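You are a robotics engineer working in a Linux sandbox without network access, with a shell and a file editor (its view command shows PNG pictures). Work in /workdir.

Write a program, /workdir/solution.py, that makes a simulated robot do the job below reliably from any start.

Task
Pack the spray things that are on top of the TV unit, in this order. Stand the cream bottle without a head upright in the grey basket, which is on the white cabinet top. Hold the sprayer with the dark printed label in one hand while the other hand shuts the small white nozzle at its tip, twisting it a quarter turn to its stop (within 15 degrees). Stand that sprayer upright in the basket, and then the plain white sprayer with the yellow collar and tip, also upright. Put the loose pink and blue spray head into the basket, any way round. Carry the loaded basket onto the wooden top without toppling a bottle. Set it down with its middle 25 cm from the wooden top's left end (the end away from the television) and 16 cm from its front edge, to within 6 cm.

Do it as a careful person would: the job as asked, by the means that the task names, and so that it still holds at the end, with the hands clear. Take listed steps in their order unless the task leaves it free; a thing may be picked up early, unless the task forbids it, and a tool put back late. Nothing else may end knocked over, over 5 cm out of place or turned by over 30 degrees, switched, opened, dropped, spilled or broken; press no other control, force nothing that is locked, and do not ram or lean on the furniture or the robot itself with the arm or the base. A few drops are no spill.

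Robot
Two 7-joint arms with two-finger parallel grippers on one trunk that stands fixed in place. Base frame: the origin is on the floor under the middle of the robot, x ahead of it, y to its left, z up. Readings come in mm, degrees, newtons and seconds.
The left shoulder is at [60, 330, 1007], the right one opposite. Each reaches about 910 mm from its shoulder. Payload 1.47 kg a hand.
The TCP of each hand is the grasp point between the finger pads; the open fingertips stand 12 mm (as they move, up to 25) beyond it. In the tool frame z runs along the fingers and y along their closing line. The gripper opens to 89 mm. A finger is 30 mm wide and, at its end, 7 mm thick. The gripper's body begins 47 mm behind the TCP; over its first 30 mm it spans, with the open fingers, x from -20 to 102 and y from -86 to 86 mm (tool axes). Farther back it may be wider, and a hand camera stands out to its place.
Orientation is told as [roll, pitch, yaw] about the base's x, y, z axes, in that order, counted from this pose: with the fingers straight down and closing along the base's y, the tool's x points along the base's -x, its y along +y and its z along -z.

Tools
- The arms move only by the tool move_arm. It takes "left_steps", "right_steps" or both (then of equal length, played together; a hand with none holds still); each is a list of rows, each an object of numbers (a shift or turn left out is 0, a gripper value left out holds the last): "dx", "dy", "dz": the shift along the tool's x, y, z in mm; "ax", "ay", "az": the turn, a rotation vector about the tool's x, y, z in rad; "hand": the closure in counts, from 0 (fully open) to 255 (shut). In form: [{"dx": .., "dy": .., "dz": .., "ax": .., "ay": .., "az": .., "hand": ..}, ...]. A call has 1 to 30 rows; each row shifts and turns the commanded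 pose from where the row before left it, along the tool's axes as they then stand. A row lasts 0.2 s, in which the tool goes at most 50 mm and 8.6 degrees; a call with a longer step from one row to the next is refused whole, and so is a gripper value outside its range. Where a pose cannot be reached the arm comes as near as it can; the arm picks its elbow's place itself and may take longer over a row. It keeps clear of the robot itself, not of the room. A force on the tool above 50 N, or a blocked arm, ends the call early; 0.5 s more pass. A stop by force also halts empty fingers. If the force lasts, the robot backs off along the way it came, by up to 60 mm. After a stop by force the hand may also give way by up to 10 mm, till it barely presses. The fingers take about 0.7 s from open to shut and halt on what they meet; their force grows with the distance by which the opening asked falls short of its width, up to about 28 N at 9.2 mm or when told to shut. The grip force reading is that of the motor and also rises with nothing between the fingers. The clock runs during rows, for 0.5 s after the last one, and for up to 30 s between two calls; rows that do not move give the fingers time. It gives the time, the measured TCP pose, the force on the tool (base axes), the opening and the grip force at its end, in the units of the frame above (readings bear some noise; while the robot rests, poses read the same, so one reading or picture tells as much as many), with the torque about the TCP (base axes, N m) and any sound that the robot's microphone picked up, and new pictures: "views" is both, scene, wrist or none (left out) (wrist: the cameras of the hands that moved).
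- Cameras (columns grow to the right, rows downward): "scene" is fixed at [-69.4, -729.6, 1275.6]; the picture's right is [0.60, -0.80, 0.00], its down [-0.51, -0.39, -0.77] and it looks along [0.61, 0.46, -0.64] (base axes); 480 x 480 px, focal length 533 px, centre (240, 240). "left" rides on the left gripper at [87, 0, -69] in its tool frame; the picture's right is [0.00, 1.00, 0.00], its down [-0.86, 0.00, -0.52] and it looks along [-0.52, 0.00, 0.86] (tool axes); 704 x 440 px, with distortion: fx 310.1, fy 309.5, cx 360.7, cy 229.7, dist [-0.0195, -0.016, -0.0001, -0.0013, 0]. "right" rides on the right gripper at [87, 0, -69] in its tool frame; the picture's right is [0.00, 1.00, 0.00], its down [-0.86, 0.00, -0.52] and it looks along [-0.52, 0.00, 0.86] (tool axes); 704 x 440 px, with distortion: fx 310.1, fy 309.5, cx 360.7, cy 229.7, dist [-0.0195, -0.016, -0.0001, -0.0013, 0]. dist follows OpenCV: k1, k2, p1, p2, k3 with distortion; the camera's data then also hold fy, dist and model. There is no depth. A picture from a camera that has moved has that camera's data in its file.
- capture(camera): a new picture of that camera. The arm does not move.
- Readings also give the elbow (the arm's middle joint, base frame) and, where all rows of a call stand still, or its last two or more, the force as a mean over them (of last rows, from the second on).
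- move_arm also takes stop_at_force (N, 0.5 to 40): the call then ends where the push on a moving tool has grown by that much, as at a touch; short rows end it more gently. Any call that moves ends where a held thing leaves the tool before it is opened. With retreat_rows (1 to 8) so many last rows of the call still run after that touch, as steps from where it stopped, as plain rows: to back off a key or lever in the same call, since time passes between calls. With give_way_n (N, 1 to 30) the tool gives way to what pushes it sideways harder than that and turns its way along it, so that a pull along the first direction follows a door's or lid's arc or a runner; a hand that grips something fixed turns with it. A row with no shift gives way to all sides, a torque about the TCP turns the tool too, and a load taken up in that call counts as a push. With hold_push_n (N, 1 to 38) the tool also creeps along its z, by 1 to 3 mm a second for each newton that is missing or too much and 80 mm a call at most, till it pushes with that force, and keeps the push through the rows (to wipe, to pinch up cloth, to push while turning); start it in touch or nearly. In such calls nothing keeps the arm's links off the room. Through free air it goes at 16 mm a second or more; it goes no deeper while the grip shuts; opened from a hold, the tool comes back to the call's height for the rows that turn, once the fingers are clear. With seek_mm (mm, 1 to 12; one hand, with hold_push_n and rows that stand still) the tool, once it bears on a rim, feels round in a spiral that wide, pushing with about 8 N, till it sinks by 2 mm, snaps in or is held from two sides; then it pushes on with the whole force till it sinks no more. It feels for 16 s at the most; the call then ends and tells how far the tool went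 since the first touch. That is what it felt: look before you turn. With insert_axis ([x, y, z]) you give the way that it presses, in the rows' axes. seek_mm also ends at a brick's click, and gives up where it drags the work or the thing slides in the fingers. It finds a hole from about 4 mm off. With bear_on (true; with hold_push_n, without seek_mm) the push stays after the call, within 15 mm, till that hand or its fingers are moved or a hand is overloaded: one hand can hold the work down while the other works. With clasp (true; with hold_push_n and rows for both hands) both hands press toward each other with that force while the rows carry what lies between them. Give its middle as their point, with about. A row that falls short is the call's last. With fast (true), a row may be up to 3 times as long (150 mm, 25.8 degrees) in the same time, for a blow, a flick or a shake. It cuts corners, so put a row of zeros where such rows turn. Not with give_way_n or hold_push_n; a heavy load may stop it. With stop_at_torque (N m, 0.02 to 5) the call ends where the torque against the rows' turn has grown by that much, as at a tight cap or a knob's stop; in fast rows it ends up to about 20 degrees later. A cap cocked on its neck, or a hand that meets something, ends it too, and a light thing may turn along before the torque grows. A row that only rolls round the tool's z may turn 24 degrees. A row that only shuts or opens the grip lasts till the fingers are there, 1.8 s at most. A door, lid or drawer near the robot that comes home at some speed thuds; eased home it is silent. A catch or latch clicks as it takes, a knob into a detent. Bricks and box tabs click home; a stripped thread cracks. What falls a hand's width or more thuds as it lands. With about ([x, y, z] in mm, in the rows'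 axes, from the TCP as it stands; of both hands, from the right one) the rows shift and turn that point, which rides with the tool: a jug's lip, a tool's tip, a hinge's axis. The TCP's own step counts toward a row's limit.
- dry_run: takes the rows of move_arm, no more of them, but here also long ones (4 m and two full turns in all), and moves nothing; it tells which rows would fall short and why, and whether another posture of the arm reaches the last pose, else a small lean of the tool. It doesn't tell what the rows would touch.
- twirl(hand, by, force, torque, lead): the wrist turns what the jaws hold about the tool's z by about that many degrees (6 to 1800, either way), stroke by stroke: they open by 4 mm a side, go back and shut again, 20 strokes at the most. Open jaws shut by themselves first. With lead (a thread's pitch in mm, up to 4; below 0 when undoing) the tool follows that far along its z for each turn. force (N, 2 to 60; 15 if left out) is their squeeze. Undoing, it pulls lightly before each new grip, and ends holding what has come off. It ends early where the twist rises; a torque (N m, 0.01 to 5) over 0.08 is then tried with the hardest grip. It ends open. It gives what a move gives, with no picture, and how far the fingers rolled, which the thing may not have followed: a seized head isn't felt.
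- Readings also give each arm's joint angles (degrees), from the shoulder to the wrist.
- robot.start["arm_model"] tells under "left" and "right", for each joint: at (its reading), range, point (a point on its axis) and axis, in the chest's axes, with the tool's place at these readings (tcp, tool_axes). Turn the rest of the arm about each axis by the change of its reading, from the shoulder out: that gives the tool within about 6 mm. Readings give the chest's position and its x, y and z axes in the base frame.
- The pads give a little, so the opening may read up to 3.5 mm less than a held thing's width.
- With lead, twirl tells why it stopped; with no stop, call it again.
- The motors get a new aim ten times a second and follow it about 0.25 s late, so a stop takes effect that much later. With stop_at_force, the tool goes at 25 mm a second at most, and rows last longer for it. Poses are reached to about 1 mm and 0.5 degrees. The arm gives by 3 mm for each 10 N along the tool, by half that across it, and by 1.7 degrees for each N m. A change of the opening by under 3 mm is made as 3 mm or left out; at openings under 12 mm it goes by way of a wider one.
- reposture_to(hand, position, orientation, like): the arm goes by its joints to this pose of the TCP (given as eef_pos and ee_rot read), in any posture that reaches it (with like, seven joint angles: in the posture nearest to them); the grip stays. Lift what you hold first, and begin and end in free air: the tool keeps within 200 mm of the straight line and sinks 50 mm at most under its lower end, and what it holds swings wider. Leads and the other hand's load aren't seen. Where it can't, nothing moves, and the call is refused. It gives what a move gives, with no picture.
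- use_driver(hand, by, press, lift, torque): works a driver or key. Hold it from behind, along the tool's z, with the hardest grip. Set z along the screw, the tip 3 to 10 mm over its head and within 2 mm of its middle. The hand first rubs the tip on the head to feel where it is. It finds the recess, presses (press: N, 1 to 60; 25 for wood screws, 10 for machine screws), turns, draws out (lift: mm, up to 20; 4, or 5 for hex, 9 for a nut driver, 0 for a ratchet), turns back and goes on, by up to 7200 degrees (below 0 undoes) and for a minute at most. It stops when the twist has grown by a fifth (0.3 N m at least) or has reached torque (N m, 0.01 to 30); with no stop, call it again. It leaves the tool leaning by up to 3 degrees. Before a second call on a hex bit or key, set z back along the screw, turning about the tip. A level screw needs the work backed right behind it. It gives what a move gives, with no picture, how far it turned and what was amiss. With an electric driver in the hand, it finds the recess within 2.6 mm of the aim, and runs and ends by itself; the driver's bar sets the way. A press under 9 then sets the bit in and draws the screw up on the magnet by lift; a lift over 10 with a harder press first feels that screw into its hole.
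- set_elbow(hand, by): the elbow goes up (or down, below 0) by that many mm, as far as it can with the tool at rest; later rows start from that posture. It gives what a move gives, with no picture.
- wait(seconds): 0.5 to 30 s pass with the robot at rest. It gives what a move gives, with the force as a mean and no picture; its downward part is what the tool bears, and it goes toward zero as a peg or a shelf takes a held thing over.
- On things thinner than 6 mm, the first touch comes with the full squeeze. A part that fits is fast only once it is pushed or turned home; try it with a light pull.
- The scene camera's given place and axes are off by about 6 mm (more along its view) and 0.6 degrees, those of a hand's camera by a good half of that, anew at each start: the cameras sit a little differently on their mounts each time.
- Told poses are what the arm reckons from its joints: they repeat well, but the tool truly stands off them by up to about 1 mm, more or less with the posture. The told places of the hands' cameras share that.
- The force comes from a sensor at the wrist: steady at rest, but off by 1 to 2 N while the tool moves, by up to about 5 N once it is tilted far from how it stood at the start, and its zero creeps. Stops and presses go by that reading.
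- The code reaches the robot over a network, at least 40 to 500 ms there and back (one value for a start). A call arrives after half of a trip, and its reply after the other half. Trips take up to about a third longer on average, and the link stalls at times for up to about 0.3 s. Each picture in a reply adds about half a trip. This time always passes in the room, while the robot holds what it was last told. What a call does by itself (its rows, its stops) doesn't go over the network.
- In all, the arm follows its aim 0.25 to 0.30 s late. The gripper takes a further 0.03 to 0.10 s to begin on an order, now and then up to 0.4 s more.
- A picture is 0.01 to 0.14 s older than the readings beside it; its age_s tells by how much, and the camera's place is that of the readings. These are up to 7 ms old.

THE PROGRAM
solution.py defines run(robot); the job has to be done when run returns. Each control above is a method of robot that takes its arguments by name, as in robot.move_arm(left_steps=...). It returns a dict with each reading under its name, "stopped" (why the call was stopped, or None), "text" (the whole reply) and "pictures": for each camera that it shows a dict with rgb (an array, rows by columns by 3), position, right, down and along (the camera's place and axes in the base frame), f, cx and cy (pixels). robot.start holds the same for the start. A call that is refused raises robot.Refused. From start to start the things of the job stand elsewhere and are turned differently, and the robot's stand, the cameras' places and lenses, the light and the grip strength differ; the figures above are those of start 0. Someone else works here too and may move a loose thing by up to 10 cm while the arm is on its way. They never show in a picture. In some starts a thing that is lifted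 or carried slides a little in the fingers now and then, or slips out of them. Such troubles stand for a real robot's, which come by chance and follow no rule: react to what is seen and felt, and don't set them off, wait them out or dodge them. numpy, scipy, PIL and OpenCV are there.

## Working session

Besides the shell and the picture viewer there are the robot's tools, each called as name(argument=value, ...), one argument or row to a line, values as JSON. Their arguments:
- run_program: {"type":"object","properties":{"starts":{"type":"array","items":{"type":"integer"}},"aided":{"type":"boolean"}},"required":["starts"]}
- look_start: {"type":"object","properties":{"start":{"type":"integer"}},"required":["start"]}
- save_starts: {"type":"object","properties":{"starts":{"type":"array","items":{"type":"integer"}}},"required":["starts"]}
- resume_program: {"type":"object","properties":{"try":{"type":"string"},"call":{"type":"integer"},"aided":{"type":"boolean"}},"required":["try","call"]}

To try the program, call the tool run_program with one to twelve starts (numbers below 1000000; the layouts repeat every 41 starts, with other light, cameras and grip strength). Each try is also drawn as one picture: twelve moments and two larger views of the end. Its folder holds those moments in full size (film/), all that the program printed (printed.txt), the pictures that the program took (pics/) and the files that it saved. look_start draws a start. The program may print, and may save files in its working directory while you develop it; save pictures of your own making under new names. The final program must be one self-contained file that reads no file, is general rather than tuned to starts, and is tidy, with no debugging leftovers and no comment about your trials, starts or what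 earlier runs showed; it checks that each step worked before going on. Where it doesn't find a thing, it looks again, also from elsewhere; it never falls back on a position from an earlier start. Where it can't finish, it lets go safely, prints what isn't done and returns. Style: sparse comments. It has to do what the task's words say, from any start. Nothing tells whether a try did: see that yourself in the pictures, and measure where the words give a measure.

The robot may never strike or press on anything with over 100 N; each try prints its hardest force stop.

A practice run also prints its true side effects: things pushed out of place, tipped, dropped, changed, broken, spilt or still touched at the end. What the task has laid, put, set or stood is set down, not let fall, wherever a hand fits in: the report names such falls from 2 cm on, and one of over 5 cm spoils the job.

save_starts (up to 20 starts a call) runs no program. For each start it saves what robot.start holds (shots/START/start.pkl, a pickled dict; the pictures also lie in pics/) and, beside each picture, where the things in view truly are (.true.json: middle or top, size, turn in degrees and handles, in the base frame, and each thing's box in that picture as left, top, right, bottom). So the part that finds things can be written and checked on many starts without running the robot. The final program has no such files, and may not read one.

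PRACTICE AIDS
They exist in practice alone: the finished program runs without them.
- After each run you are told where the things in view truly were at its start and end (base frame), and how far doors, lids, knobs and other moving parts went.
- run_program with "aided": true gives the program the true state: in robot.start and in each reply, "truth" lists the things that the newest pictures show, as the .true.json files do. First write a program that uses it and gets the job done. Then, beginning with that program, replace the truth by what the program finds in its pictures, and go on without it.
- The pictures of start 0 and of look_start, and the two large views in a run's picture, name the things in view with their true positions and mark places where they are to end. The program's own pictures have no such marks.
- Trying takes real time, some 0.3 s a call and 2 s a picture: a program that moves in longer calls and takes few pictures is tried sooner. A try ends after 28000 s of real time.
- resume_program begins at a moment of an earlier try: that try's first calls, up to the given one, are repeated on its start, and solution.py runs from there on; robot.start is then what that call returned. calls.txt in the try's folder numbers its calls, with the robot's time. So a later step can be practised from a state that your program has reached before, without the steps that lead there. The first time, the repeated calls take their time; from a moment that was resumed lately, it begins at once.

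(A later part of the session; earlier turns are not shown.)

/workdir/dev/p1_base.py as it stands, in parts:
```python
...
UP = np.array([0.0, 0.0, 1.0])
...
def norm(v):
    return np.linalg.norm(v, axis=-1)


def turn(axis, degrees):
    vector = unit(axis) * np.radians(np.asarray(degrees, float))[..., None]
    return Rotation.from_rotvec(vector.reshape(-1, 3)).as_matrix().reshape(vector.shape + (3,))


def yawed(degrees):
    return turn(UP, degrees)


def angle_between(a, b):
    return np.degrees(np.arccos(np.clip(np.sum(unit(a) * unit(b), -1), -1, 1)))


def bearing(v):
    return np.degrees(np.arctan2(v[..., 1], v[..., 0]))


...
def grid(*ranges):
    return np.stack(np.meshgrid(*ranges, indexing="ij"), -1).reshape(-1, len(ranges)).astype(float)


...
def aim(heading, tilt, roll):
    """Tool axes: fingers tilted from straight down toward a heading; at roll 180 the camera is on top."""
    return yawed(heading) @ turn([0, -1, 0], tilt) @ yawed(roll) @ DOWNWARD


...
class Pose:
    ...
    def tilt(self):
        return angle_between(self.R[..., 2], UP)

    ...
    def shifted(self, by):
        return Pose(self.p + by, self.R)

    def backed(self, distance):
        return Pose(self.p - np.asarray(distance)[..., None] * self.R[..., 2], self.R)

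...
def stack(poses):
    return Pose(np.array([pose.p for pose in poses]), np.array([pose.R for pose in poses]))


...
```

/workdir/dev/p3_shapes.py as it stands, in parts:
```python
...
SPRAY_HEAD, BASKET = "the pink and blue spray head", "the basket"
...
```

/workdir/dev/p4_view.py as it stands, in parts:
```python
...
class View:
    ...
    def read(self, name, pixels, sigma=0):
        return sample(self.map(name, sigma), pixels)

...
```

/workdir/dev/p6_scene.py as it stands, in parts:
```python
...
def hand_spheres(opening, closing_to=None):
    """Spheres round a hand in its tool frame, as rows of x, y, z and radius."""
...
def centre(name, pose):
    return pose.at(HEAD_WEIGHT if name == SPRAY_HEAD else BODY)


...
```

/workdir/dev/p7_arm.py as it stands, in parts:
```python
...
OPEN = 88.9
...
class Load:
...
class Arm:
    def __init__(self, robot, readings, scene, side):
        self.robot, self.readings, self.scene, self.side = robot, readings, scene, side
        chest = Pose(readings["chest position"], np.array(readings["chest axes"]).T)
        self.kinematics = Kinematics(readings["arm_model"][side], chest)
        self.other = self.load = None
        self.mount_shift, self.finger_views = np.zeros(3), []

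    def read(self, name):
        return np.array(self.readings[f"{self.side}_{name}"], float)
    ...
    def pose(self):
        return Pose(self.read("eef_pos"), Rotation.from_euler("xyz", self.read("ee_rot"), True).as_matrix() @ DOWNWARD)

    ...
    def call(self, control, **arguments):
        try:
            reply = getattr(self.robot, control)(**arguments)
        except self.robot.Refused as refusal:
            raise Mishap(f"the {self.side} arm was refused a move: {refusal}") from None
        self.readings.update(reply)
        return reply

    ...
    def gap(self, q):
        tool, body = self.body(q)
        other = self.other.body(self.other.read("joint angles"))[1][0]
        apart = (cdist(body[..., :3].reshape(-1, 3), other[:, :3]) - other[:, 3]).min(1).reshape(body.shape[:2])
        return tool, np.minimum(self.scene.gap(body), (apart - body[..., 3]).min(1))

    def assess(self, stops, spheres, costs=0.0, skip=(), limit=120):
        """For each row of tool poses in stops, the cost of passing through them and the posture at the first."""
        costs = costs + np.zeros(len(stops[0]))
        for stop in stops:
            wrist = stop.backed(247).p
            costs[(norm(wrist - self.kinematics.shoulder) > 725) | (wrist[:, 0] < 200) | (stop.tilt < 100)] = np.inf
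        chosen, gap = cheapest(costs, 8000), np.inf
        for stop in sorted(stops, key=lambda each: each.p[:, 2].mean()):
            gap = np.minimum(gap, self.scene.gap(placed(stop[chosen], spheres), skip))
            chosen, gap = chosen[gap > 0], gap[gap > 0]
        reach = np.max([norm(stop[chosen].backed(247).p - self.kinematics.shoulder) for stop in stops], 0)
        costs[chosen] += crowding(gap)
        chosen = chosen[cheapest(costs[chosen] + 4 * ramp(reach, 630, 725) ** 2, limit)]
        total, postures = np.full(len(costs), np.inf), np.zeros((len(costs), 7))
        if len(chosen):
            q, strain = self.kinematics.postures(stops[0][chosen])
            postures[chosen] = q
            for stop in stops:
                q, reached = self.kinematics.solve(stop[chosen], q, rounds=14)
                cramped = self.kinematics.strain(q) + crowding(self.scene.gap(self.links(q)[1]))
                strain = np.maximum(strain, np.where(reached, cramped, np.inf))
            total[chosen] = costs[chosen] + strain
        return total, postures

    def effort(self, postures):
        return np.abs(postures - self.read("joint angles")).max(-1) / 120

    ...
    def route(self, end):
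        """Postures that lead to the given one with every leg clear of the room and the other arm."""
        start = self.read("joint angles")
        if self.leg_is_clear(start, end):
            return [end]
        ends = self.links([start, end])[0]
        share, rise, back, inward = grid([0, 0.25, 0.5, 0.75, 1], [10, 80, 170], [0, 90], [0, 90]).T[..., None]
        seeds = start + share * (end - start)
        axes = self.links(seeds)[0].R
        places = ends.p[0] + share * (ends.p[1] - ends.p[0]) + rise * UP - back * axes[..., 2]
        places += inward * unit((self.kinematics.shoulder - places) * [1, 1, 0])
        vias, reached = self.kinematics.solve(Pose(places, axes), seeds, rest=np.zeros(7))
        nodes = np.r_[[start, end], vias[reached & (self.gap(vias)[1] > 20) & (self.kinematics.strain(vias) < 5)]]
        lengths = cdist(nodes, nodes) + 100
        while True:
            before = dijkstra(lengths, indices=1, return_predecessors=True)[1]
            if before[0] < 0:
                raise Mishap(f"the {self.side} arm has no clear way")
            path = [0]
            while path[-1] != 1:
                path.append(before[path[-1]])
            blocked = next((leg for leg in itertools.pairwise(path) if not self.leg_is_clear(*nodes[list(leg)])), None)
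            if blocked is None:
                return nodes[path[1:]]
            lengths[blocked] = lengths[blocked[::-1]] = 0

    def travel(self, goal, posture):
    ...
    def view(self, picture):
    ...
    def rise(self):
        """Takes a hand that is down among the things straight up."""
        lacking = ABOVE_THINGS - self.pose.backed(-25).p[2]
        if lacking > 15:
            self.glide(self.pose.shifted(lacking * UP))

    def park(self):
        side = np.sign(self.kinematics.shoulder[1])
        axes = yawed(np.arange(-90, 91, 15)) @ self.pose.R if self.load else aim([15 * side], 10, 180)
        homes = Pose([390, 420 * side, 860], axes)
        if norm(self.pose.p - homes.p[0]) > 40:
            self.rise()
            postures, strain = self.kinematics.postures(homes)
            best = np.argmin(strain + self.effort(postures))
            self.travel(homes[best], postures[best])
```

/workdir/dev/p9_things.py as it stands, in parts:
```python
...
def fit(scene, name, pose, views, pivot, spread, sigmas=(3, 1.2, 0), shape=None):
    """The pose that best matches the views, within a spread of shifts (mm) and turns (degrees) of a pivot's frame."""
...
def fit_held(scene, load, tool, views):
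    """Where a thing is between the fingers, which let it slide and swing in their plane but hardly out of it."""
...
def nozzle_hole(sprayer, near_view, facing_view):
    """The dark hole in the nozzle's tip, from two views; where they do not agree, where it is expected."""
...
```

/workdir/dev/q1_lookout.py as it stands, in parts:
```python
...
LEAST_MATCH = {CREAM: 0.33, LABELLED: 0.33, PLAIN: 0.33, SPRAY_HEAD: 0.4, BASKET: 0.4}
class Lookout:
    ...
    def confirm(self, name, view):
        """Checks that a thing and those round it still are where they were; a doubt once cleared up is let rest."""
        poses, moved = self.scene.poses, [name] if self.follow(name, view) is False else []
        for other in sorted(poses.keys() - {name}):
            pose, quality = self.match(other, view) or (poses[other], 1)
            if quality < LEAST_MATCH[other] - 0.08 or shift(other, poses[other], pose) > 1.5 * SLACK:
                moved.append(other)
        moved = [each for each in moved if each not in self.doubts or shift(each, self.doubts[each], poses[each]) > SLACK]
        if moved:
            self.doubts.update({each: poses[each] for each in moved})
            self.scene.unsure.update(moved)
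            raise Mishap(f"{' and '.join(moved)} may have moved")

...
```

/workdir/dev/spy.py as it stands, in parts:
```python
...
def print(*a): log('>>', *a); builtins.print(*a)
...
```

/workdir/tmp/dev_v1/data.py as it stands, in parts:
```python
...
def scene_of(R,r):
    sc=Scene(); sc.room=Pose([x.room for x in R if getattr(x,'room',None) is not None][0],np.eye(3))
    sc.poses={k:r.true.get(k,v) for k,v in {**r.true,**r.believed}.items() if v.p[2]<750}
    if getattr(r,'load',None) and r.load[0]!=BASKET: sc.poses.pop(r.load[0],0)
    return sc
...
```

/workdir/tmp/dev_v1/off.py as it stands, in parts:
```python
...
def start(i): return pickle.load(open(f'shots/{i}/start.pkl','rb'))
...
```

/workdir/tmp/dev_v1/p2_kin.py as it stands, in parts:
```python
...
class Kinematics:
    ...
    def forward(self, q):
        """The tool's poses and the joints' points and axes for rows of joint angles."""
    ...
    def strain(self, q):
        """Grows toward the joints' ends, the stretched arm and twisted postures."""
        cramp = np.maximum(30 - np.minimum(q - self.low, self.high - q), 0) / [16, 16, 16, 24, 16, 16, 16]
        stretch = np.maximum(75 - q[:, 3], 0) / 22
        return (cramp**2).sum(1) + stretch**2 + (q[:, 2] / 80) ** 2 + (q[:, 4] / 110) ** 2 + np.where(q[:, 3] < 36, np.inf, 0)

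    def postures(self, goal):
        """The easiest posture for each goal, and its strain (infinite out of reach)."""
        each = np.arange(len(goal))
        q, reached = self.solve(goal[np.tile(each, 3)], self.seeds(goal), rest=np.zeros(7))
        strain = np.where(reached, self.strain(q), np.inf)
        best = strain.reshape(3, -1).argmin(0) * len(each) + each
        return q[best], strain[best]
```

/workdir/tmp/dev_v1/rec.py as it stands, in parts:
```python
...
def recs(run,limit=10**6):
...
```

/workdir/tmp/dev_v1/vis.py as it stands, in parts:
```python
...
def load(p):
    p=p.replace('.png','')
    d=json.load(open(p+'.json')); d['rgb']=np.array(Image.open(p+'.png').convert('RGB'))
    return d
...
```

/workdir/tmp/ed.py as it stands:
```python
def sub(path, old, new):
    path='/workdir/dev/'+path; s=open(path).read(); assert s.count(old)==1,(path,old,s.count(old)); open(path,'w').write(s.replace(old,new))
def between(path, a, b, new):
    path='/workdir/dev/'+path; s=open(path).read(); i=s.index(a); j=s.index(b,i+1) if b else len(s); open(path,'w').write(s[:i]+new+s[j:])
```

run_program(
  starts=[13,14,16,17,19,20],
)

```text
start 13: the program ran to its end; ended at 294 s after 172 calls; force stops 0; side effects: none; picture: runs/016_start13/film.png
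truly, at the start (base frame, mm): spray bottle middle [600.0, -212.0, 519.0], turned -90.0 degrees; grey basket top [623.0, 177.0, 423.0], turned -16.0 degrees; garden sprayer middle [600.0, -362.0, 519.0], turned -90.0 degrees; triggerless white spray head nozzle middle [600.0, -314.0, 645.0], turned to 90.0 degrees (shut 0.0, open 90.0); triggerless sprayer middle [600.0, -532.0, 519.0], turned -90.0 degrees; pink and blue spray head middle [755.0, 49.0, 519.0], turned 34.0 degrees; basket middle [623.0, 177.0, 473.0], turned -16.0 degrees; wooden tv unit top top [660.0, -290.0, 442.0], turned -90.0 degrees; triggerless white spray head middle [600.0, -358.0, 550.0], turned -90.0 degrees; ceiling light switch middle [803.0, 132.0, 625.0], turned to 6.0 degrees (shut -6.0, open 6.0); wall lights switch middle [803.0, 101.0, 625.0], turned to 6.0 degrees (shut -6.0, open 6.0); tv light switch middle [803.0, 70.0, 625.0], turned to 6.0 degrees (shut -6.0, open 6.0); triggerless yellow-tipped spray head nozzle middle [600.0, -484.0, 645.0], turned to 90.0 degrees (shut 0.0, open 90.0); triggerless yellow-tipped spray head middle [600.0, -528.0, 550.0], turned -90.0 degrees
truly, at the end (base frame, mm): spray bottle middle [708.0, -261.0, 522.0], turned -143.0 degrees; grey basket top [664.0, -260.0, 445.0], turned -91.0 degrees; garden sprayer middle [614.0, -342.0, 522.0], turned 150.0 degrees; triggerless white spray head nozzle middle [656.0, -367.0, 648.0], turned to 0.0 degrees (shut 0.0, open 90.0); triggerless sprayer middle [618.0, -175.0, 522.0], turned -160.0 degrees; pink and blue spray head middle [700.0, -168.0, 538.0], turned 165.0 degrees; basket middle [664.0, -260.0, 495.0], turned -91.0 degrees; wooden tv unit top top [660.0, -290.0, 442.0], turned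 -90.0 degrees; triggerless white spray head middle [617.0, -344.0, 553.0], turned 150.0 degrees; triggerless yellow-tipped spray head middle [622.0, -174.0, 553.0], turned -160.0 degrees; triggerless yellow-tipped spray head nozzle middle [664.0, -159.0, 648.0], turned to 90.0 degrees (shut 0.0, open 90.0)
truly, parts that move: triggerless white spray head nozzle turns from 0 (shut) to 90 (open) degrees: 90 at the start, -0 to 90 on the way, 0 at the end; ceiling light switch turns from -6 (shut) to 6 (open) degrees: 6 at the start, 6 to 6 on the way, 6 at the end; wall lights switch turns from -6 (shut) to 6 (open) degrees: 6 at the start, 6 to 6 on the way, 6 at the end; tv light switch turns from -6 (shut) to 6 (open) degrees: 6 at the start, 6 to 6 on the way, 6 at the end; triggerless yellow-tipped spray head nozzle turns from 0 (shut) to 90 (open) degrees: 90 at the start, 90 to 90 on the way, 90 at the end; pink and blue spray head trigger turns from 0 (shut) to 20 (open) degrees: -0 at the start, -0 to -0 on the way, -0 at the end; pink and blue spray head nozzle turns from 0 (shut) to 90 (open) degrees: 90 at the start, 90 to 90 on the way, 90 at the end; right white drawer slides from 0 (shut) to 260 (open) mm: 0 at the start, 0 to 0 on the way, 0 at the end
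Trying again: the basket was in the way of the pink and blue spray head.
All done.

start 14: the program ran to its end; ended at 373 s after 182 calls; force stops 0; side effects: none; picture: runs/016_start14/film.png
truly, at the start (base frame, mm): spray bottle middle [524.0, -105.0, 519.0], turned 95.0 degrees; grey basket top [531.0, 121.0, 423.0], turned -169.0 degrees; garden sprayer middle [484.0, -320.0, 519.0], turned -90.0 degrees; triggerless white spray head nozzle middle [484.0, -271.0, 645.0], turned to 90.0 degrees (shut 0.0, open 90.0); triggerless sprayer middle [484.0, -490.0, 519.0], turned -90.0 degrees; pink and blue spray head middle [691.0, -13.0, 493.0], turned 81.0 degrees; basket middle [531.0, 121.0, 473.0], turned -169.0 degrees; wooden tv unit top top [610.0, -340.0, 442.0], turned -90.0 degrees; triggerless yellow-tipped spray head nozzle middle [484.0, -441.0, 645.0], turned to 90.0 degrees (shut 0.0, open 90.0); triggerless white spray head middle [484.0, -316.0, 550.0], turned -90.0 degrees; triggerless yellow-tipped spray head middle [484.0, -486.0, 550.0], turned -90.0 degrees; ceiling light switch middle [753.0, 83.0, 625.0], turned to 6.0 degrees (shut -6.0, open 6.0); wall lights switch middle [753.0, 52.0, 625.0], turned to 6.0 degrees (shut -6.0, open 6.0); tv light switch middle [753.0, 21.0, 625.0], turned to 6.0 degrees (shut -6.0, open 6.0); pink and blue spray head trigger middle [648.0, -38.0, 464.0], turned to -0.0 degrees (shut 0.0, open 20.0); pink and blue spray head nozzle middle [622.0, -58.0, 449.0], turned to 90.0 degrees (shut 0.0, open 90.0)
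truly, at the end (base frame, mm): spray bottle middle [564.0, -391.0, 522.0], turned 5.0 degrees; grey basket top [611.0, -309.0, 445.0], turned 90.0 degrees; garden sprayer middle [650.0, -307.0, 522.0], turned 136.0 degrees; triggerless white spray head nozzle middle [686.0, -341.0, 648.0], turned to 0.0 degrees (shut 0.0, open 90.0); triggerless sprayer middle [565.0, -227.0, 522.0], turned -116.0 degrees; pink and blue spray head middle [577.0, -329.0, 538.0], turned -57.0 degrees; basket middle [611.0, -309.0, 495.0], turned 90.0 degrees; wooden tv unit top top [610.0, -340.0, 442.0], turned -90.0 degrees; triggerless yellow-tipped spray head middle [566.0, -224.0, 553.0], turned -116.0 degrees; triggerless yellow-tipped spray head nozzle middle [586.0, -184.0, 648.0], turned to 90.0 degrees (shut 0.0, open 90.0); triggerless white spray head middle [653.0, -310.0, 553.0], turned 136.0 degrees; pink and blue spray head trigger middle [561.0, -304.0, 488.0], turned to -0.0 degrees (shut 0.0, open 20.0)
truly, parts that move: triggerless white spray head nozzle turns from 0 (shut) to 90 (open) degrees: 90 at the start, -0 to 90 on the way, 0 at the end; triggerless yellow-tipped spray head nozzle turns from 0 (shut) to 90 (open) degrees: 90 at the start, 90 to 90 on the way, 90 at the end; ceiling light switch turns from -6 (shut) to 6 (open) degrees: 6 at the start, 6 to 6 on the way, 6 at the end; wall lights switch turns from -6 (shut) to 6 (open) degrees: 6 at the start, 6 to 6 on the way, 6 at the end; tv light switch turns from -6 (shut) to 6 (open) degrees: 6 at the start, 6 to 6 on the way, 6 at the end; pink and blue spray head trigger turns from 0 (shut) to 20 (open) degrees: -0 at the start, -0 to -0 on the way, -0 at the end; pink and blue spray head nozzle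 turns from 0 (shut) to 90 (open) degrees: 90 at the start, 90 to 90 on the way, 90 at the end; left white drawer slides from 0 (shut) to 260 (open) mm: 0 at the start, 0 to 0 on the way, 0 at the end
Trying again: the pink and blue spray head may have moved.
All done.

start 16: the program ran to its end; ended at 255 s after 140 calls; force stops 0; side effects: none; picture: runs/016_start16/film.png
truly, at the start (base frame, mm): spray bottle middle [550.0, -115.0, 519.0], turned -90.0 degrees; grey basket top [570.0, 110.0, 423.0], turned -90.0 degrees; garden sprayer middle [550.0, -265.0, 519.0], turned -90.0 degrees; triggerless white spray head nozzle middle [550.0, -217.0, 645.0], turned to 90.0 degrees (shut 0.0, open 90.0); triggerless sprayer middle [550.0, -435.0, 519.0], turned -90.0 degrees; pink and blue spray head middle [716.0, 30.0, 513.0], turned 76.0 degrees; basket middle [570.0, 110.0, 473.0], turned -90.0 degrees; wooden tv unit top top [610.0, -340.0, 442.0], turned -90.0 degrees; ceiling light switch middle [753.0, 82.0, 625.0], turned to 6.0 degrees (shut -6.0, open 6.0); wall lights switch middle [753.0, 51.0, 625.0], turned to 6.0 degrees (shut -6.0, open 6.0); tv light switch middle [753.0, 20.0, 625.0], turned to 6.0 degrees (shut -6.0, open 6.0); triggerless white spray head middle [550.0, -261.0, 550.0], turned -90.0 degrees; triggerless yellow-tipped spray head nozzle middle [550.0, -387.0, 645.0], turned to 90.0 degrees (shut 0.0, open 90.0); triggerless yellow-tipped spray head middle [550.0, -431.0, 550.0], turned -90.0 degrees
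truly, at the end (base frame, mm): spray bottle middle [652.0, -313.0, 522.0], turned -8.0 degrees; grey basket top [613.0, -314.0, 445.0], turned -90.0 degrees; garden sprayer middle [571.0, -226.0, 522.0], turned -122.0 degrees; triggerless white spray head nozzle middle [597.0, -185.0, 648.0], turned to 0.0 degrees (shut 0.0, open 90.0); triggerless sprayer middle [573.0, -398.0, 522.0], turned -32.0 degrees; pink and blue spray head middle [655.0, -391.0, 538.0], turned 121.0 degrees; basket middle [613.0, -314.0, 495.0], turned -90.0 degrees; wooden tv unit top top [610.0, -340.0, 442.0], turned -90.0 degrees; triggerless yellow-tipped spray head nozzle middle [532.0, -372.0, 648.0], turned to 90.0 degrees (shut 0.0, open 90.0); triggerless yellow-tipped spray head middle [569.0, -396.0, 553.0], turned -32.0 degrees; triggerless white spray head middle [573.0, -223.0, 553.0], turned -122.0 degrees
truly, parts that move: triggerless white spray head nozzle turns from 0 (shut) to 90 (open) degrees: 90 at the start, -0 to 90 on the way, 0 at the end; ceiling light switch turns from -6 (shut) to 6 (open) degrees: 6 at the start, 6 to 6 on the way, 6 at the end; wall lights switch turns from -6 (shut) to 6 (open) degrees: 6 at the start, 6 to 6 on the way, 6 at the end; tv light switch turns from -6 (shut) to 6 (open) degrees: 6 at the start, 6 to 6 on the way, 6 at the end; triggerless yellow-tipped spray head nozzle turns from 0 (shut) to 90 (open) degrees: 90 at the start, 90 to 90 on the way, 90 at the end; pink and blue spray head trigger turns from 0 (shut) to 20 (open) degrees: -0 at the start, -0 to -0 on the way, -0 at the end; pink and blue spray head nozzle turns from 0 (shut) to 90 (open) degrees: 90 at the start, 90 to 90 on the way, 90 at the end; left white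 drawer slides from 0 (shut) to 260 (open) mm: 0 at the start, 0 to 0 on the way, 0 at the end
All done.

start 17: the program ran to its end; ended at 113 s after 62 calls; force stops 0; side effects: none; picture: runs/016_start17/film.png
truly, at the start (base frame, mm): spray bottle middle [505.0, -194.0, 519.0], turned 92.0 degrees; grey basket top [468.0, 71.0, 423.0], turned -3.0 degrees; garden sprayer middle [500.0, -398.0, 519.0], turned -90.0 degrees; triggerless white spray head nozzle middle [500.0, -349.0, 645.0], turned to 90.0 degrees (shut 0.0, open 90.0); triggerless sprayer middle [500.0, -568.0, 519.0], turned -90.0 degrees; pink and blue spray head middle [638.0, 60.0, 466.0], turned 102.0 degrees; basket middle [468.0, 71.0, 473.0], turned -3.0 degrees; wooden tv unit top top [560.0, -340.0, 442.0], turned -90.0 degrees; tv light switch middle [703.0, 20.0, 625.0], turned to 6.0 degrees (shut -6.0, open 6.0); wall lights switch middle [703.0, 51.0, 625.0], turned to 6.0 degrees (shut -6.0, open 6.0); ceiling light switch middle [703.0, 82.0, 625.0], turned to 6.0 degrees (shut -6.0, open 6.0); triggerless white spray head middle [500.0, -394.0, 550.0], turned -90.0 degrees; pink and blue spray head nozzle middle [636.0, -26.0, 501.0], turned to 90.0 degrees (shut 0.0, open 90.0); triggerless yellow-tipped spray head nozzle middle [500.0, -519.0, 645.0], turned to 90.0 degrees (shut 0.0, open 90.0)
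truly, at the end (base frame, mm): spray bottle middle [538.0, 33.0, 500.0], turned 111.0 degrees; grey basket top [468.0, 71.0, 423.0], turned -3.0 degrees; garden sprayer middle [500.0, -398.0, 519.0], turned -90.0 degrees; triggerless white spray head nozzle middle [500.0, -349.0, 645.0], turned to 90.0 degrees (shut 0.0, open 90.0); triggerless sprayer middle [500.0, -568.0, 519.0], turned -90.0 degrees; pink and blue spray head middle [638.0, 60.0, 466.0], turned 101.0 degrees; basket middle [468.0, 71.0, 473.0], turned -3.0 degrees; wooden tv unit top top [560.0, -340.0, 442.0], turned -90.0 degrees; triggerless yellow-tipped spray head nozzle middle [500.0, -519.0, 645.0], turned to 90.0 degrees (shut 0.0, open 90.0); triggerless white spray head middle [500.0, -394.0, 550.0], turned -90.0 degrees; triggerless yellow-tipped spray head middle [500.0, -564.0, 550.0], turned -90.0 degrees; basket middle [370.0, 850.0, 813.0], turned -4.0 degrees
truly, parts that move: triggerless white spray head nozzle turns from 0 (shut) to 90 (open) degrees: 90 at the start, 90 to 90 on the way, 90 at the end; tv light switch turns from -6 (shut) to 6 (open) degrees: 6 at the start, 6 to 6 on the way, 6 at the end; wall lights switch turns from -6 (shut) to 6 (open) degrees: 6 at the start, 6 to 6 on the way, 6 at the end; ceiling light switch turns from -6 (shut) to 6 (open) degrees: 6 at the start, 6 to 6 on the way, 6 at the end; pink and blue spray head nozzle turns from 0 (shut) to 90 (open) degrees: 90 at the start, 90 to 90 on the way, 90 at the end; triggerless yellow-tipped spray head nozzle turns from 0 (shut) to 90 (open) degrees: 90 at the start, 90 to 90 on the way, 90 at the end; pink and blue spray head trigger turns from 0 (shut) to 20 (open) degrees: -0 at the start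, -0 to -0 on the way, -0 at the end; right white drawer slides from 0 (shut) to 260 (open) mm: 0 at the start, 0 to 0 on the way, 0 at the end
Trying again: the pink and blue spray head may have moved.
Trying again: the left arm was refused a move: it found no way there; nothing moved.
Trying again: the left arm was refused a move: it found no way there; nothing moved.
Trying again: the left arm was refused a move: it found no way there; nothing moved.
Trying again: the left arm was refused a move: it found no way there; nothing moved.
Trying again: the left arm was refused a move: it found no way there; nothing moved.
Trying again: the left arm was refused a move: it found no way there; nothing moved.
Trying again: the left arm was refused a move: it found no way there; nothing moved.
Stopping: too many tries.
Not done: packing the cream bottle, packing the labelled sprayer, packing the plain sprayer, packing the pink and blue spray head, shutting the nozzle, carrying the basket.

start 19: the program ran to its end; ended at 280 s after 136 calls; force stops 0; side effects: none; picture: runs/016_start19/film.png
truly, at the start (base frame, mm): spray bottle middle [542.0, -121.0, 519.0], turned 89.0 degrees; grey basket top [542.0, 109.0, 423.0], turned -174.0 degrees; garden sprayer middle [500.0, -378.0, 519.0], turned -90.0 degrees; triggerless white spray head nozzle middle [500.0, -329.0, 645.0], turned to 90.0 degrees (shut 0.0, open 90.0); triggerless sprayer middle [500.0, -548.0, 519.0], turned -90.0 degrees; pink and blue spray head middle [659.0, -35.0, 513.0], turned -10.0 degrees; basket middle [542.0, 109.0, 473.0], turned -174.0 degrees; wooden tv unit top top [560.0, -340.0, 442.0], turned -90.0 degrees; ceiling light switch middle [703.0, 82.0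, 625.0], turned to 6.0 degrees (shut -6.0, open 6.0); wall lights switch middle [703.0, 51.0, 625.0], turned to 6.0 degrees (shut -6.0, open 6.0); tv light switch middle [703.0, 20.0, 625.0], turned to 6.0 degrees (shut -6.0, open 6.0); triggerless white spray head middle [500.0, -374.0, 550.0], turned -90.0 degrees; triggerless yellow-tipped spray head nozzle middle [500.0, -499.0, 645.0], turned to 90.0 degrees (shut 0.0, open 90.0); triggerless yellow-tipped spray head middle [500.0, -544.0, 550.0], turned -90.0 degrees; pink and blue spray head trigger middle [630.0, -30.0, 463.0], turned to -0.0 degrees (shut 0.0, open 20.0); pink and blue spray head nozzle middle [608.0, -26.0, 436.0], turned to 90.0 degrees (shut 0.0, open 90.0)
truly, at the end (base frame, mm): spray bottle middle [523.0, -397.0, 522.0], turned 10.0 degrees; grey basket top [564.0, -313.0, 445.0], turned 90.0 degrees; garden sprayer middle [606.0, -314.0, 522.0], turned 141.0 degrees; triggerless white spray head nozzle middle [644.0, -345.0, 648.0], turned to 0.0 degrees (shut 0.0, open 90.0); triggerless sprayer middle [522.0, -230.0, 522.0], turned -112.0 degrees; pink and blue spray head middle [602.0, -220.0, 538.0], turned -153.0 degrees; basket middle [564.0, -313.0, 495.0], turned 90.0 degrees; wooden tv unit top top [560.0, -340.0, 442.0], turned -90.0 degrees; triggerless yellow-tipped spray head middle [524.0, -226.0, 553.0], turned -112.0 degrees; triggerless white spray head middle [609.0, -317.0, 553.0], turned 141.0 degrees; triggerless yellow-tipped spray head nozzle middle [540.0, -184.0, 648.0], turned to 90.0 degrees (shut 0.0, open 90.0)
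truly, parts that move: triggerless white spray head nozzle turns from 0 (shut) to 90 (open) degrees: 90 at the start, -0 to 90 on the way, 0 at the end; ceiling light switch turns from -6 (shut) to 6 (open) degrees: 6 at the start, 6 to 6 on the way, 6 at the end; wall lights switch turns from -6 (shut) to 6 (open) degrees: 6 at the start, 6 to 6 on the way, 6 at the end; tv light switch turns from -6 (shut) to 6 (open) degrees: 6 at the start, 6 to 6 on the way, 6 at the end; triggerless yellow-tipped spray head nozzle turns from 0 (shut) to 90 (open) degrees: 90 at the start, 90 to 90 on the way, 90 at the end; pink and blue spray head trigger turns from 0 (shut) to 20 (open) degrees: -0 at the start, -0 to -0 on the way, -0 at the end; pink and blue spray head nozzle turns from 0 (shut) to 90 (open) degrees: 90 at the start, 90 to 90 on the way, 90 at the end
All done.

start 20: the program ran to its end; ended at 334 s after 144 calls; force stops 0; side effects: none; picture: runs/016_start20/film.png
truly, at the start (base frame, mm): spray bottle middle [517.0, -170.0, 519.0], turned -90.0 degrees; grey basket top [570.0, 111.0, 423.0], turned -90.0 degrees; garden sprayer middle [517.0, -320.0, 519.0], turned -90.0 degrees; triggerless white spray head nozzle middle [517.0, -272.0, 645.0], turned to 90.0 degrees (shut 0.0, open 90.0); triggerless sprayer middle [517.0, -490.0, 519.0], turned -90.0 degrees; pink and blue spray head middle [728.0, -73.0, 535.0], turned -10.0 degrees; basket middle [570.0, 111.0, 473.0], turned -90.0 degrees; wooden tv unit top top [610.0, -340.0, 442.0], turned -90.0 degrees; triggerless white spray head middle [517.0, -316.0, 550.0], turned -90.0 degrees; triggerless yellow-tipped spray head nozzle middle [517.0, -442.0, 645.0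], turned to 90.0 degrees (shut 0.0, open 90.0); triggerless yellow-tipped spray head middle [517.0, -486.0, 550.0], turned -90.0 degrees; tv light switch middle [753.0, 20.0, 625.0], turned to 6.0 degrees (shut -6.0, open 6.0); wall lights switch middle [753.0, 51.0, 625.0], turned to 6.0 degrees (shut -6.0, open 6.0); ceiling light switch middle [753.0, 82.0, 625.0], turned to 6.0 degrees (shut -6.0, open 6.0)
truly, at the end (base frame, mm): spray bottle middle [653.0, -306.0, 522.0], turned -43.0 degrees; grey basket top [617.0, -309.0, 445.0], turned -90.0 degrees; garden sprayer middle [575.0, -222.0, 522.0], turned -123.0 degrees; triggerless white spray head nozzle middle [601.0, -181.0, 648.0], turned to 0.0 degrees (shut 0.0, open 90.0); triggerless sprayer middle [579.0, -391.0, 522.0], turned -31.0 degrees; pink and blue spray head middle [666.0, -383.0, 538.0], turned 89.0 degrees; basket middle [617.0, -309.0, 495.0], turned -90.0 degrees; triggerless yellow-tipped spray head nozzle middle [537.0, -366.0, 648.0], turned to 90.0 degrees (shut 0.0, open 90.0); triggerless yellow-tipped spray head middle [576.0, -390.0, 553.0], turned -31.0 degrees; triggerless white spray head middle [577.0, -218.0, 553.0], turned -123.0 degrees
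truly, parts that move: triggerless white spray head nozzle turns from 0 (shut) to 90 (open) degrees: 90 at the start, -0 to 90 on the way, 0 at the end; triggerless yellow-tipped spray head nozzle turns from 0 (shut) to 90 (open) degrees: 90 at the start, 90 to 90 on the way, 90 at the end; tv light switch turns from -6 (shut) to 6 (open) degrees: 6 at the start, 6 to 6 on the way, 6 at the end; wall lights switch turns from -6 (shut) to 6 (open) degrees: 6 at the start, 6 to 6 on the way, 6 at the end; ceiling light switch turns from -6 (shut) to 6 (open) degrees: 6 at the start, 6 to 6 on the way, 6 at the end; pink and blue spray head trigger turns from 0 (shut) to 20 (open) degrees: -0 at the start, -0 to -0 on the way, -0 at the end; pink and blue spray head nozzle turns from 0 (shut) to 90 (open) degrees: 90 at the start, 90 to 90 on the way, 90 at the end; right white drawer slides from 0 (shut) to 260 (open) mm: 0 at the start, 0 to 0 on the way, 0 at the end
All done.
```

```bash
cd /workdir; grep -B16 -m1 REFUSED runs/016_start17/log.txt | sed -E 's/  */ /g' | cut -c1-130; tail -12 runs/016_start17/log.txt | sed -E 's/  */ /g' | cut -c1-130; tail -5 runs/016_start17/calls.txt | cut -c1-330; grep -B4 -A3 "may have" runs/016_start14/log.txt | sed -E 's/  */ /g' | cut -c1-110; grep -h "DETECT head" runs/016_start1[47]/log.txt
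```

```text
35 look l pick/spy_close/close_on/look
 match crea q0.75 at [ 504.4 -193. 442. ] t0 moved 1
 match labe q0.61 at [ 500.3 -400.8 442. ] t0 moved 2
36 t85 l spy_close/close_on/glide [ 487.4 -174.8 603.8] F [ 0.3 -0.4 0.2] o 65.9 
37 t87 l spy_close/close_on/glide [ 502.7 -192.2 575.9] F [ 0.2 -0.8 0.1] o 65.9 
38 t89 l spy_close/close_on/grip [ 503.2 -191.7 576.1] F [ 0. -0.2 0.2] o 38.4 
39 t91 l pack/pick/glide [ 502.8 -191.8 698. ] F [ 0.1 -0.4 -0.3] o 38.4 
40 t93 l pack/set_down/travel [549.6 21.8 699.5] F [ 0.2 -0.4 0.1] o 38.4 2.0 
41 look l pack/set_down/look
 hold crea q0.59 at [552.5 20. 567.6] t0 change [2.6 1.7]
 match bask q0.56 at [463.8 72.3 420. ] t0 moved 7
 match labe q0.46 at [ 500.3 -401.2 442. ] t0 moved 3
 match pink q0.28 at [634.6 61.4 466.4] t98 moved 3
>> Trying again: the pink and blue spray head may have moved.
42 look l pack/find_all/find/look
 match pink q0.27 at [634.7 61.5 467.5] t97 moved 3
REFUSED reposture_to it found no way there; nothing moved
>> Stopping: too many tries.
49 t101 l set_down/travel/glide [544.6 29.2 696.6] F [ 0.2 -0.6 0.1] o 38.4 
50 look l tidy_up/set_down/look
 hold crea q0.64 at [553.7 23.7 551. ] t5 change [16. 6.5]
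 match bask q0.57 at [465.2 73.2 420. ] t0 moved 1
51 t104 l tidy_up/set_down/glide [552.4 26.6 599.1] F [ 0.4 -0.5 0. ] o 38.4 
52 t107 l tidy_up/set_down/glide [552.1 25.9 560.2] F [ 0.2 -0.3 0.8] o 38.4 stopped in row 15 (left hand): the force on the tool 
53 t109 l set_down/withdraw/grip [552.2 25.9 560.2] F [ 0.3 -0.5 0.3] o 66.3 
54 t111 l set_down/withdraw/glide [514.9 46.7 685.2] F [ 0.2 -0.3 0.1] o 66.3 
55 t113 l tidy_up/park/travel [389.9 420.3 860.1] F [ 0.1 -0.3 0. ] o 66.3 1.0 
>> Not done: packing the cream bottle, packing the labelled sprayer, packing the plain sprayer, packing the pink and blue spray he
cpu 47.321274208 MB 339
51 104.2 s move_arm
52 107.9 s move_arm
53 109.1 s move_arm
54 111.1 s move_arm
55 113.2 s reposture_to
126 t250 l spy_close/close_on/grip [390.5 419.9 859.8] F [ 0.1 -0.1 0. ] o 38.4 
127 t254 l spy_close/close_on/travel [698.8 29.7 694. ] F [-0.1 -0.1 0.4] o 38.4 1.0 
128 look l pick/spy_close/close_on/look
 match pink q0.42 at [719.7 -20.2 479.7] t126 moved 26
>> Trying again: the pink and blue spray head may have moved.
129 look l pack/find_all/find/look
 match pink q0.43 at [721.7 -19.5 482.9] t128 moved 29
130 t258 l find/look_at/travel [639.1 -20.2 773.7] F [-0.6 -0.4 0.6] o 38.4 1.0 
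   DETECT head q0.60 at [693.3 -14.  481.6] t128
   DETECT head q0.64 at [555.2  95.2 517.5] t174
   DETECT head q0.35 at [ 578.9 -326.4  537.9] t174
   DETECT head q0.41 at [ 575.8 -327.6  536.8] t175
   DETECT head q0.44 at [ 575.2 -326.6  537.5] t176
   DETECT head q0.47 at [639.1  60.  463.2] t95
   DETECT head q0.50 at [639.5  59.5 461.7] t94
```

```bash
cd /workdir && cat > tmp/p1.py <<'EOF'
exec(open('/workdir/dev/rec.py').read())
R=[r for r in recs('016_start17') if r.n==42][0]; s=start(17)
K=Kinematics(s['arm_model']['left'],Pose(s['chest position'],np.array(s['chest axes']).T)); T=R.view.tool
q0,st=K.postures(stack([T])); print(T.p,bearing(T.R[:,2]),180-T.tilt,q0,st,K.low,K.high)
homes=Pose([390,420,860],yawed(np.arange(-90,91,15))@T.R); q,st=K.postures(homes); c=st+np.abs(q-q0).max(1)/120; k=np.argmin(c)
print(k,bearing(homes[k].R[:,2]),q[k],st[k],'wrist',homes[k].backed(247).p,norm(homes[k].backed(247).p-K.shoulder))
sh=np.linspace(0,1,9)[:,None]; t,p,a=K.forward(q0+sh*(q[k]-q0)); print(np.c_[t.p,t.p-(t.p[0]+sh*(t.p[-1]-t.p[0])),p[:,3]])
EOF
python3 tmp/p1.py; grep -c REFUSED runs/0*/log.txt | grep -v ":0"; grep -B3 REFUSED runs/016_start17/log.txt | tail -12 | cut -c1-100
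```

```text
[548.9  22.3 699.3] -30.02810595905702 35.083459260295484 [[ 34.7  43.8  -1.7 126.7   2.5 -25.5   1.5]] [0.] [-175. -116. -175.   -3. -175.  -95. -175.] [175. 118. 175. 181. 175. 178. 175.]
4 -60.02810595905701 [ -29.   -11.3   -4.6  152.1   45.6   51.7 -126.4] 0.1772216875697224 wrist [ 319.1  543.  1062.1] 339.9641380600361
[[ 548.9   22.3  699.3    0.     0.     0.   258.6  194.  1182.4]
 [ 574.8  116.3  715.9   45.8   44.3   -3.5  255.3  233.4 1210. ]
 [ 576.1  205.2  732.4   66.9   83.5   -7.1  242.4  270.1 1234.7]
 [ 557.4  282.   749.    68.1  110.5  -10.6  220.8  301.6 1256. ]
 [ 525.3  342.   766.1   55.9  120.8  -13.5  192.2  326.1 1273.8]
 [ 486.9  383.6  784.7   37.3  112.8  -15.   158.6  341.9 1287.8]
 [ 448.7  408.1  805.9   19.    87.6  -14.   122.4  348.  1297.6]
 [ 415.6  418.8  830.7    5.7   48.5   -9.3   86.2  344.1 1303.3]
 [ 390.   420.   860.     0.     0.     0.    52.6  330.6 1304.7]]
runs/016_start17/log.txt:7
>> Trying again: the left arm was refused a move: it found no way there; nothing moved.
46 look l pack/find_all/find/look
   match pink q0.27 at [635.1  61.3 465.3] t97 moved 2
REFUSED reposture_to it found no way there; nothing moved
>> Trying again: the left arm was refused a move: it found no way there; nothing moved.
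47 look l pack/find_all/find/look
   match pink q0.28 at [635.   61.9 468.2] t99 moved 3
REFUSED reposture_to it found no way there; nothing moved
>> Trying again: the left arm was refused a move: it found no way there; nothing moved.
48 look l pack/find_all/find/look
   match pink q0.28 at [635.2  60.9 464.7] t96 moved 2
REFUSED reposture_to it found no way there; nothing moved
```

```bash
cd /workdir && python3 - <<'EOF'
exec(open('/workdir/tmp/ed.py').read())
sub('p7_arm.py','        self.mount_shift, self.finger_views = np.zeros(3), []\n','        self.mount_shift, self.finger_views = np.zeros(3), []\n        self.refused = np.zeros((0, 7))\n')
sub('p7_arm.py','''        except self.robot.Refused as refusal:
''','''        except self.robot.Refused as refusal:
            if "like" in arguments:
                self.refused = np.r_[self.refused, [arguments["like"]]]
''')
sub('p7_arm.py','''            postures[chosen] = q
''','''            postures[chosen], shunned = q, 10 * self.was_refused(q)
''')
sub('p7_arm.py','total[chosen] = costs[chosen] + strain','total[chosen] = costs[chosen] + strain + shunned')
sub('p7_arm.py','''    def effort(self''','''    def was_refused(self, postures):
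        return (cdist(postures, self.refused, "chebyshev") < 20).any(1)

    def effort(self''')
sub('p7_arm.py','''        nodes = np.r_[[start, end], vias[reached & (self.gap(vias)[1] > 20) & (self.kinematics.strain(vias) < 5)]]
''','''        usable = reached & (self.gap(vias)[1] > 20) & (self.kinematics.strain(vias) < 5) & ~self.was_refused(vias)
        nodes = np.r_[[start, end], vias[usable]]
''')
between('p7_arm.py','    def park(',None,'''    def park(self):
        """Takes the hand out of the way, high on its own side; a load keeps its tilt."""
        side = np.sign(self.kinematics.shoulder[1])
        if self.pose.p[2] > 850 and side * self.pose.backed(247).p[1] > 370 and side * self.pose.p[1] > 330:
            return
        self.rise()
        axes = self.pose.R if self.load else aim(0, 10, 180)
        yaw, ahead = grid(np.arange(-90, 91, 15), [0, 50]).T
        axes = yawed(yaw) @ axes
        homes = Pose(np.c_[350 + ahead, 0 * yaw + 410 * side, 0 * yaw] + 247 * axes[..., 2], axes)
        homes = homes.shifted((860 - homes.p[:, 2:]) * UP)
        costs, postures = self.assess([homes], hand_spheres(OPEN), (np.abs(homes.p[:, 1] - 415 * side) + ahead) / 40)
        best = np.argmin(costs + self.effort(postures))
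        self.travel(homes[best], postures[best])
''')
sub('q1_lookout.py','quality < LEAST_MATCH[other] - 0.08 or','quality < 0.24 or')
EOF
cat > tmp/h2.py <<'EOF'
exec(open('/workdir/dev/rec.py').read())
out=[]
for run in sys.argv[1:]:
    R=recs(run)
    for r in R:
        if r.load and 'set_down' in r.why and r.load[0] in r.true:
            n=r.load[0]; sc=scene_of(R,r); hold=Pose(*r.load[1:]); tool=r.view.tool; T=r.true[n]
            spread = np.array([6, 2, 6, 8, 12, 8] if n == SPRAY_HEAD else [4, 1.2, 4, 1.5, 6, 3])
            tight=fit(sc,n,tool@hold,[r.view],tool.backed(-10),spread/3,(2.5,0.8)); wide=fit_held(sc,Load(n,hold,0,0,0),tool,[r.view])
            e=lambda p:'%.0f/%.0f'%(norm(centre(n,p)-centre(n,T)),angle_between(p.R[:,2],T.R[:,2]))
            print(run[-7:],n[4:8],'prior',e(tool@hold),'tight %.2f'%tight[1],e(tight[0]),'wide %.2f'%wide[1],e(wide[0]),flush=True)
EOF
python3 tmp/h2.py 011_start73 012_start24 012_start29 012_start34 013_start6 013_start8 015_start3 015_start7 015_start10 2>&1 | sort -k2,2 | cut -c3-
```

```text
tart3 crea prior 1/0 tight 0.51 2/0 wide 0.65 4/6
tart6 crea prior 3/0 tight 0.53 3/1 wide 0.54 3/1
tart7 crea prior 5/0 tight 0.59 4/1 wide 0.60 4/1
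tart8 crea prior 1/0 tight 0.57 2/1 wide 0.51 3/2
art10 crea prior 3/0 tight 0.70 2/1 wide 0.71 3/0
art24 crea prior 6/0 tight 0.47 4/1 wide 0.57 6/6
art29 crea prior 2/0 tight 0.48 1/1 wide 0.65 10/5
art34 crea prior 1/0 tight 0.67 1/1 wide 0.67 3/1
art73 crea prior 10/0 tight 0.50 9/3 wide 0.60 1/1
art73 crea prior 10/0 tight 0.52 8/3 wide 0.59 2/2
art73 crea prior 16/0 tight 0.48 15/4 wide 0.50 7/1
art73 crea prior 16/0 tight 0.49 14/4 wide 0.50 3/2
art73 crea prior 16/0 tight 0.49 14/5 wide 0.59 3/3
art73 crea prior 16/0 tight 0.49 15/5 wide 0.51 5/1
art73 crea prior 16/0 tight 0.49 16/4 wide 0.57 3/3
art73 crea prior 20/0 tight 0.47 19/6 wide 0.60 5/4
art73 crea prior 4/0 tight 0.51 4/3 wide 0.49 2/1
tart3 labe prior 4/2 tight 0.30 3/1 wide 0.37 10/2
tart6 labe prior 2/0 tight 0.36 3/1 wide 0.41 7/1
tart7 labe prior 3/1 tight 0.43 1/1 wide 0.43 1/1
tart8 labe prior 4/2 tight 0.41 2/1 wide 0.38 8/2
art10 labe prior 5/2 tight 0.44 3/1 wide 0.40 3/1
art24 labe prior 2/1 tight 0.33 1/1 wide 0.31 9/2
art29 labe prior 4/2 tight 0.32 4/2 wide 0.29 7/4
art34 labe prior 3/2 tight 0.40 4/2 wide 0.41 4/2
tart3 pink prior 2/1 tight 0.47 2/2 wide 0.46 2/6
tart6 pink prior 18/8 tight 0.49 5/1 wide 0.50 4/0
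tart6 pink prior 3/1 tight 0.50 2/0 wide 0.50 3/1
tart7 pink prior 3/1 tight 0.56 2/1 wide 0.56 2/2
tart8 pink prior 1/1 tight 0.55 1/1 wide 0.57 1/1
tart8 pink prior 18/9 tight 0.35 5/1 wide 0.56 2/1
art10 pink prior 1/1 tight 0.67 2/0 wide 0.67 2/0
art24 pink prior 19/8 tight 0.58 2/1 wide 0.58 2/2
art29 pink prior 20/6 tight 0.48 2/1 wide 0.52 2/3
art29 pink prior 3/3 tight 0.49 3/3 wide 0.49 3/4
art34 pink prior 2/1 tight 0.45 3/1 wide 0.47 3/1
tart3 plai prior 1/0 tight 0.72 1/0 wide 0.72 1/0
tart6 plai prior 5/0 tight 0.59 2/0 wide 0.55 4/0
tart7 plai prior 1/0 tight 0.62 4/1 wide 0.62 5/2
tart8 plai prior 1/0 tight 0.63 1/0 wide 0.63 1/0
art10 plai prior 3/0 tight 0.76 3/0 wide 0.76 3/0
art24 plai prior 0/0 tight 0.76 2/0 wide 0.76 2/0
art29 plai prior 1/0 tight 0.76 1/0 wide 0.76 1/0
art34 plai prior 1/0 tight 0.61 3/1 wide 0.62 4/1
```

```bash
cd /workdir && python3 - <<'EOF'
exec(open('/workdir/tmp/ed.py').read())
between('p9_things.py','def fit_held(','def nozzle_hole(','''def fit_held(scene, load, tool, views):
    """Where a thing is between the fingers, which let it slide and swing in their plane but hardly out of it."""
    name, believed, pads, sigmas = load.name, tool @ load.hold, tool.backed(-10), (6, 2.5, 0.8)
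    spread = np.array([6, 2, 6, 8, 12, 8] if name == SPRAY_HEAD else [4, 1.2, 4, 1.5, 6, 3])
    swings = pads @ Pose(np.zeros(3), turn([0, 1, 0], spread[4] * np.array([0, -2, 2]))) @ pads.inverse
    fits = [fit(scene, name, pose, views, pads, spread, sigmas) for pose in swings @ believed]
    swung = fits[np.argmax([quality + 0.05 * (k == 0) for k, (_, quality) in enumerate(fits)])]
    if name == SPRAY_HEAD or len(views) > 1:
        return swung
    # One view from behind cannot tell a bottle's slight swing from its sliding down.
    slid = fit(scene, name, believed, views, Pose(pads.p, np.eye(3)), [1, 1, 7, 0.3, 0.3, 1], sigmas)
    return swung if swung[1] > slid[1] + 0.08 and swung[0].gap(believed)[1] > 9 else slid


''')
EOF
sed -i "s/tight=fit(sc,n,tool@hold,\[r.view\],tool.backed(-10),spread\/3,(2.5,0.8)); //; s/'tight %.2f'%tight\[1\],e(tight\[0\]),//; s/if r.load and 'set_down'/if r.load and r.load[0]!=SPRAY_HEAD and 'set_down'/" tmp/h2.py; python3 tmp/h2.py 011_start73 012_start24 012_start29 012_start34 013_start6 013_start8 015_start3 015_start7 015_start10 2>&1 | sort -k2,2 | awk '{printf "%s %s>%s(%s) | ", $2,$4,$7,$6} END {print ""}'
```

```text
crea 1/0>4/1(0.55) | crea 3/0>4/0(0.52) | crea 5/0>3/0(0.59) | crea 1/0>3/0(0.57) | crea 3/0>3/0(0.71) | crea 6/0>12/0(0.41) | crea 2/0>3/0(0.48) | crea 1/0>3/0(0.68) | crea 10/0>3/0(0.57) | crea 10/0>2/0(0.59) | crea 16/0>6/0(0.48) | crea 16/0>6/1(0.48) | crea 16/0>5/0(0.49) | crea 16/0>5/1(0.49) | crea 16/0>6/0(0.49) | crea 20/0>10/1(0.43) | crea 4/0>2/0(0.48) | labe 4/2>11/2(0.38) | labe 2/0>7/1(0.41) | labe 3/1>2/1(0.43) | labe 4/2>16/2(0.43) | labe 5/2>4/1(0.44) | labe 2/1>11/1(0.39) | labe 4/2>3/2(0.33) | labe 3/2>4/2(0.42) | plai 1/0>1/0(0.74) | plai 5/0>4/1(0.54) | plai 1/0>3/1(0.61) | plai 1/0>1/0(0.63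) | plai 3/0>3/0(0.76) | plai 0/0>2/0(0.76) | plai 1/0>1/0(0.76) | plai 1/0>3/1(0.62) | 
```

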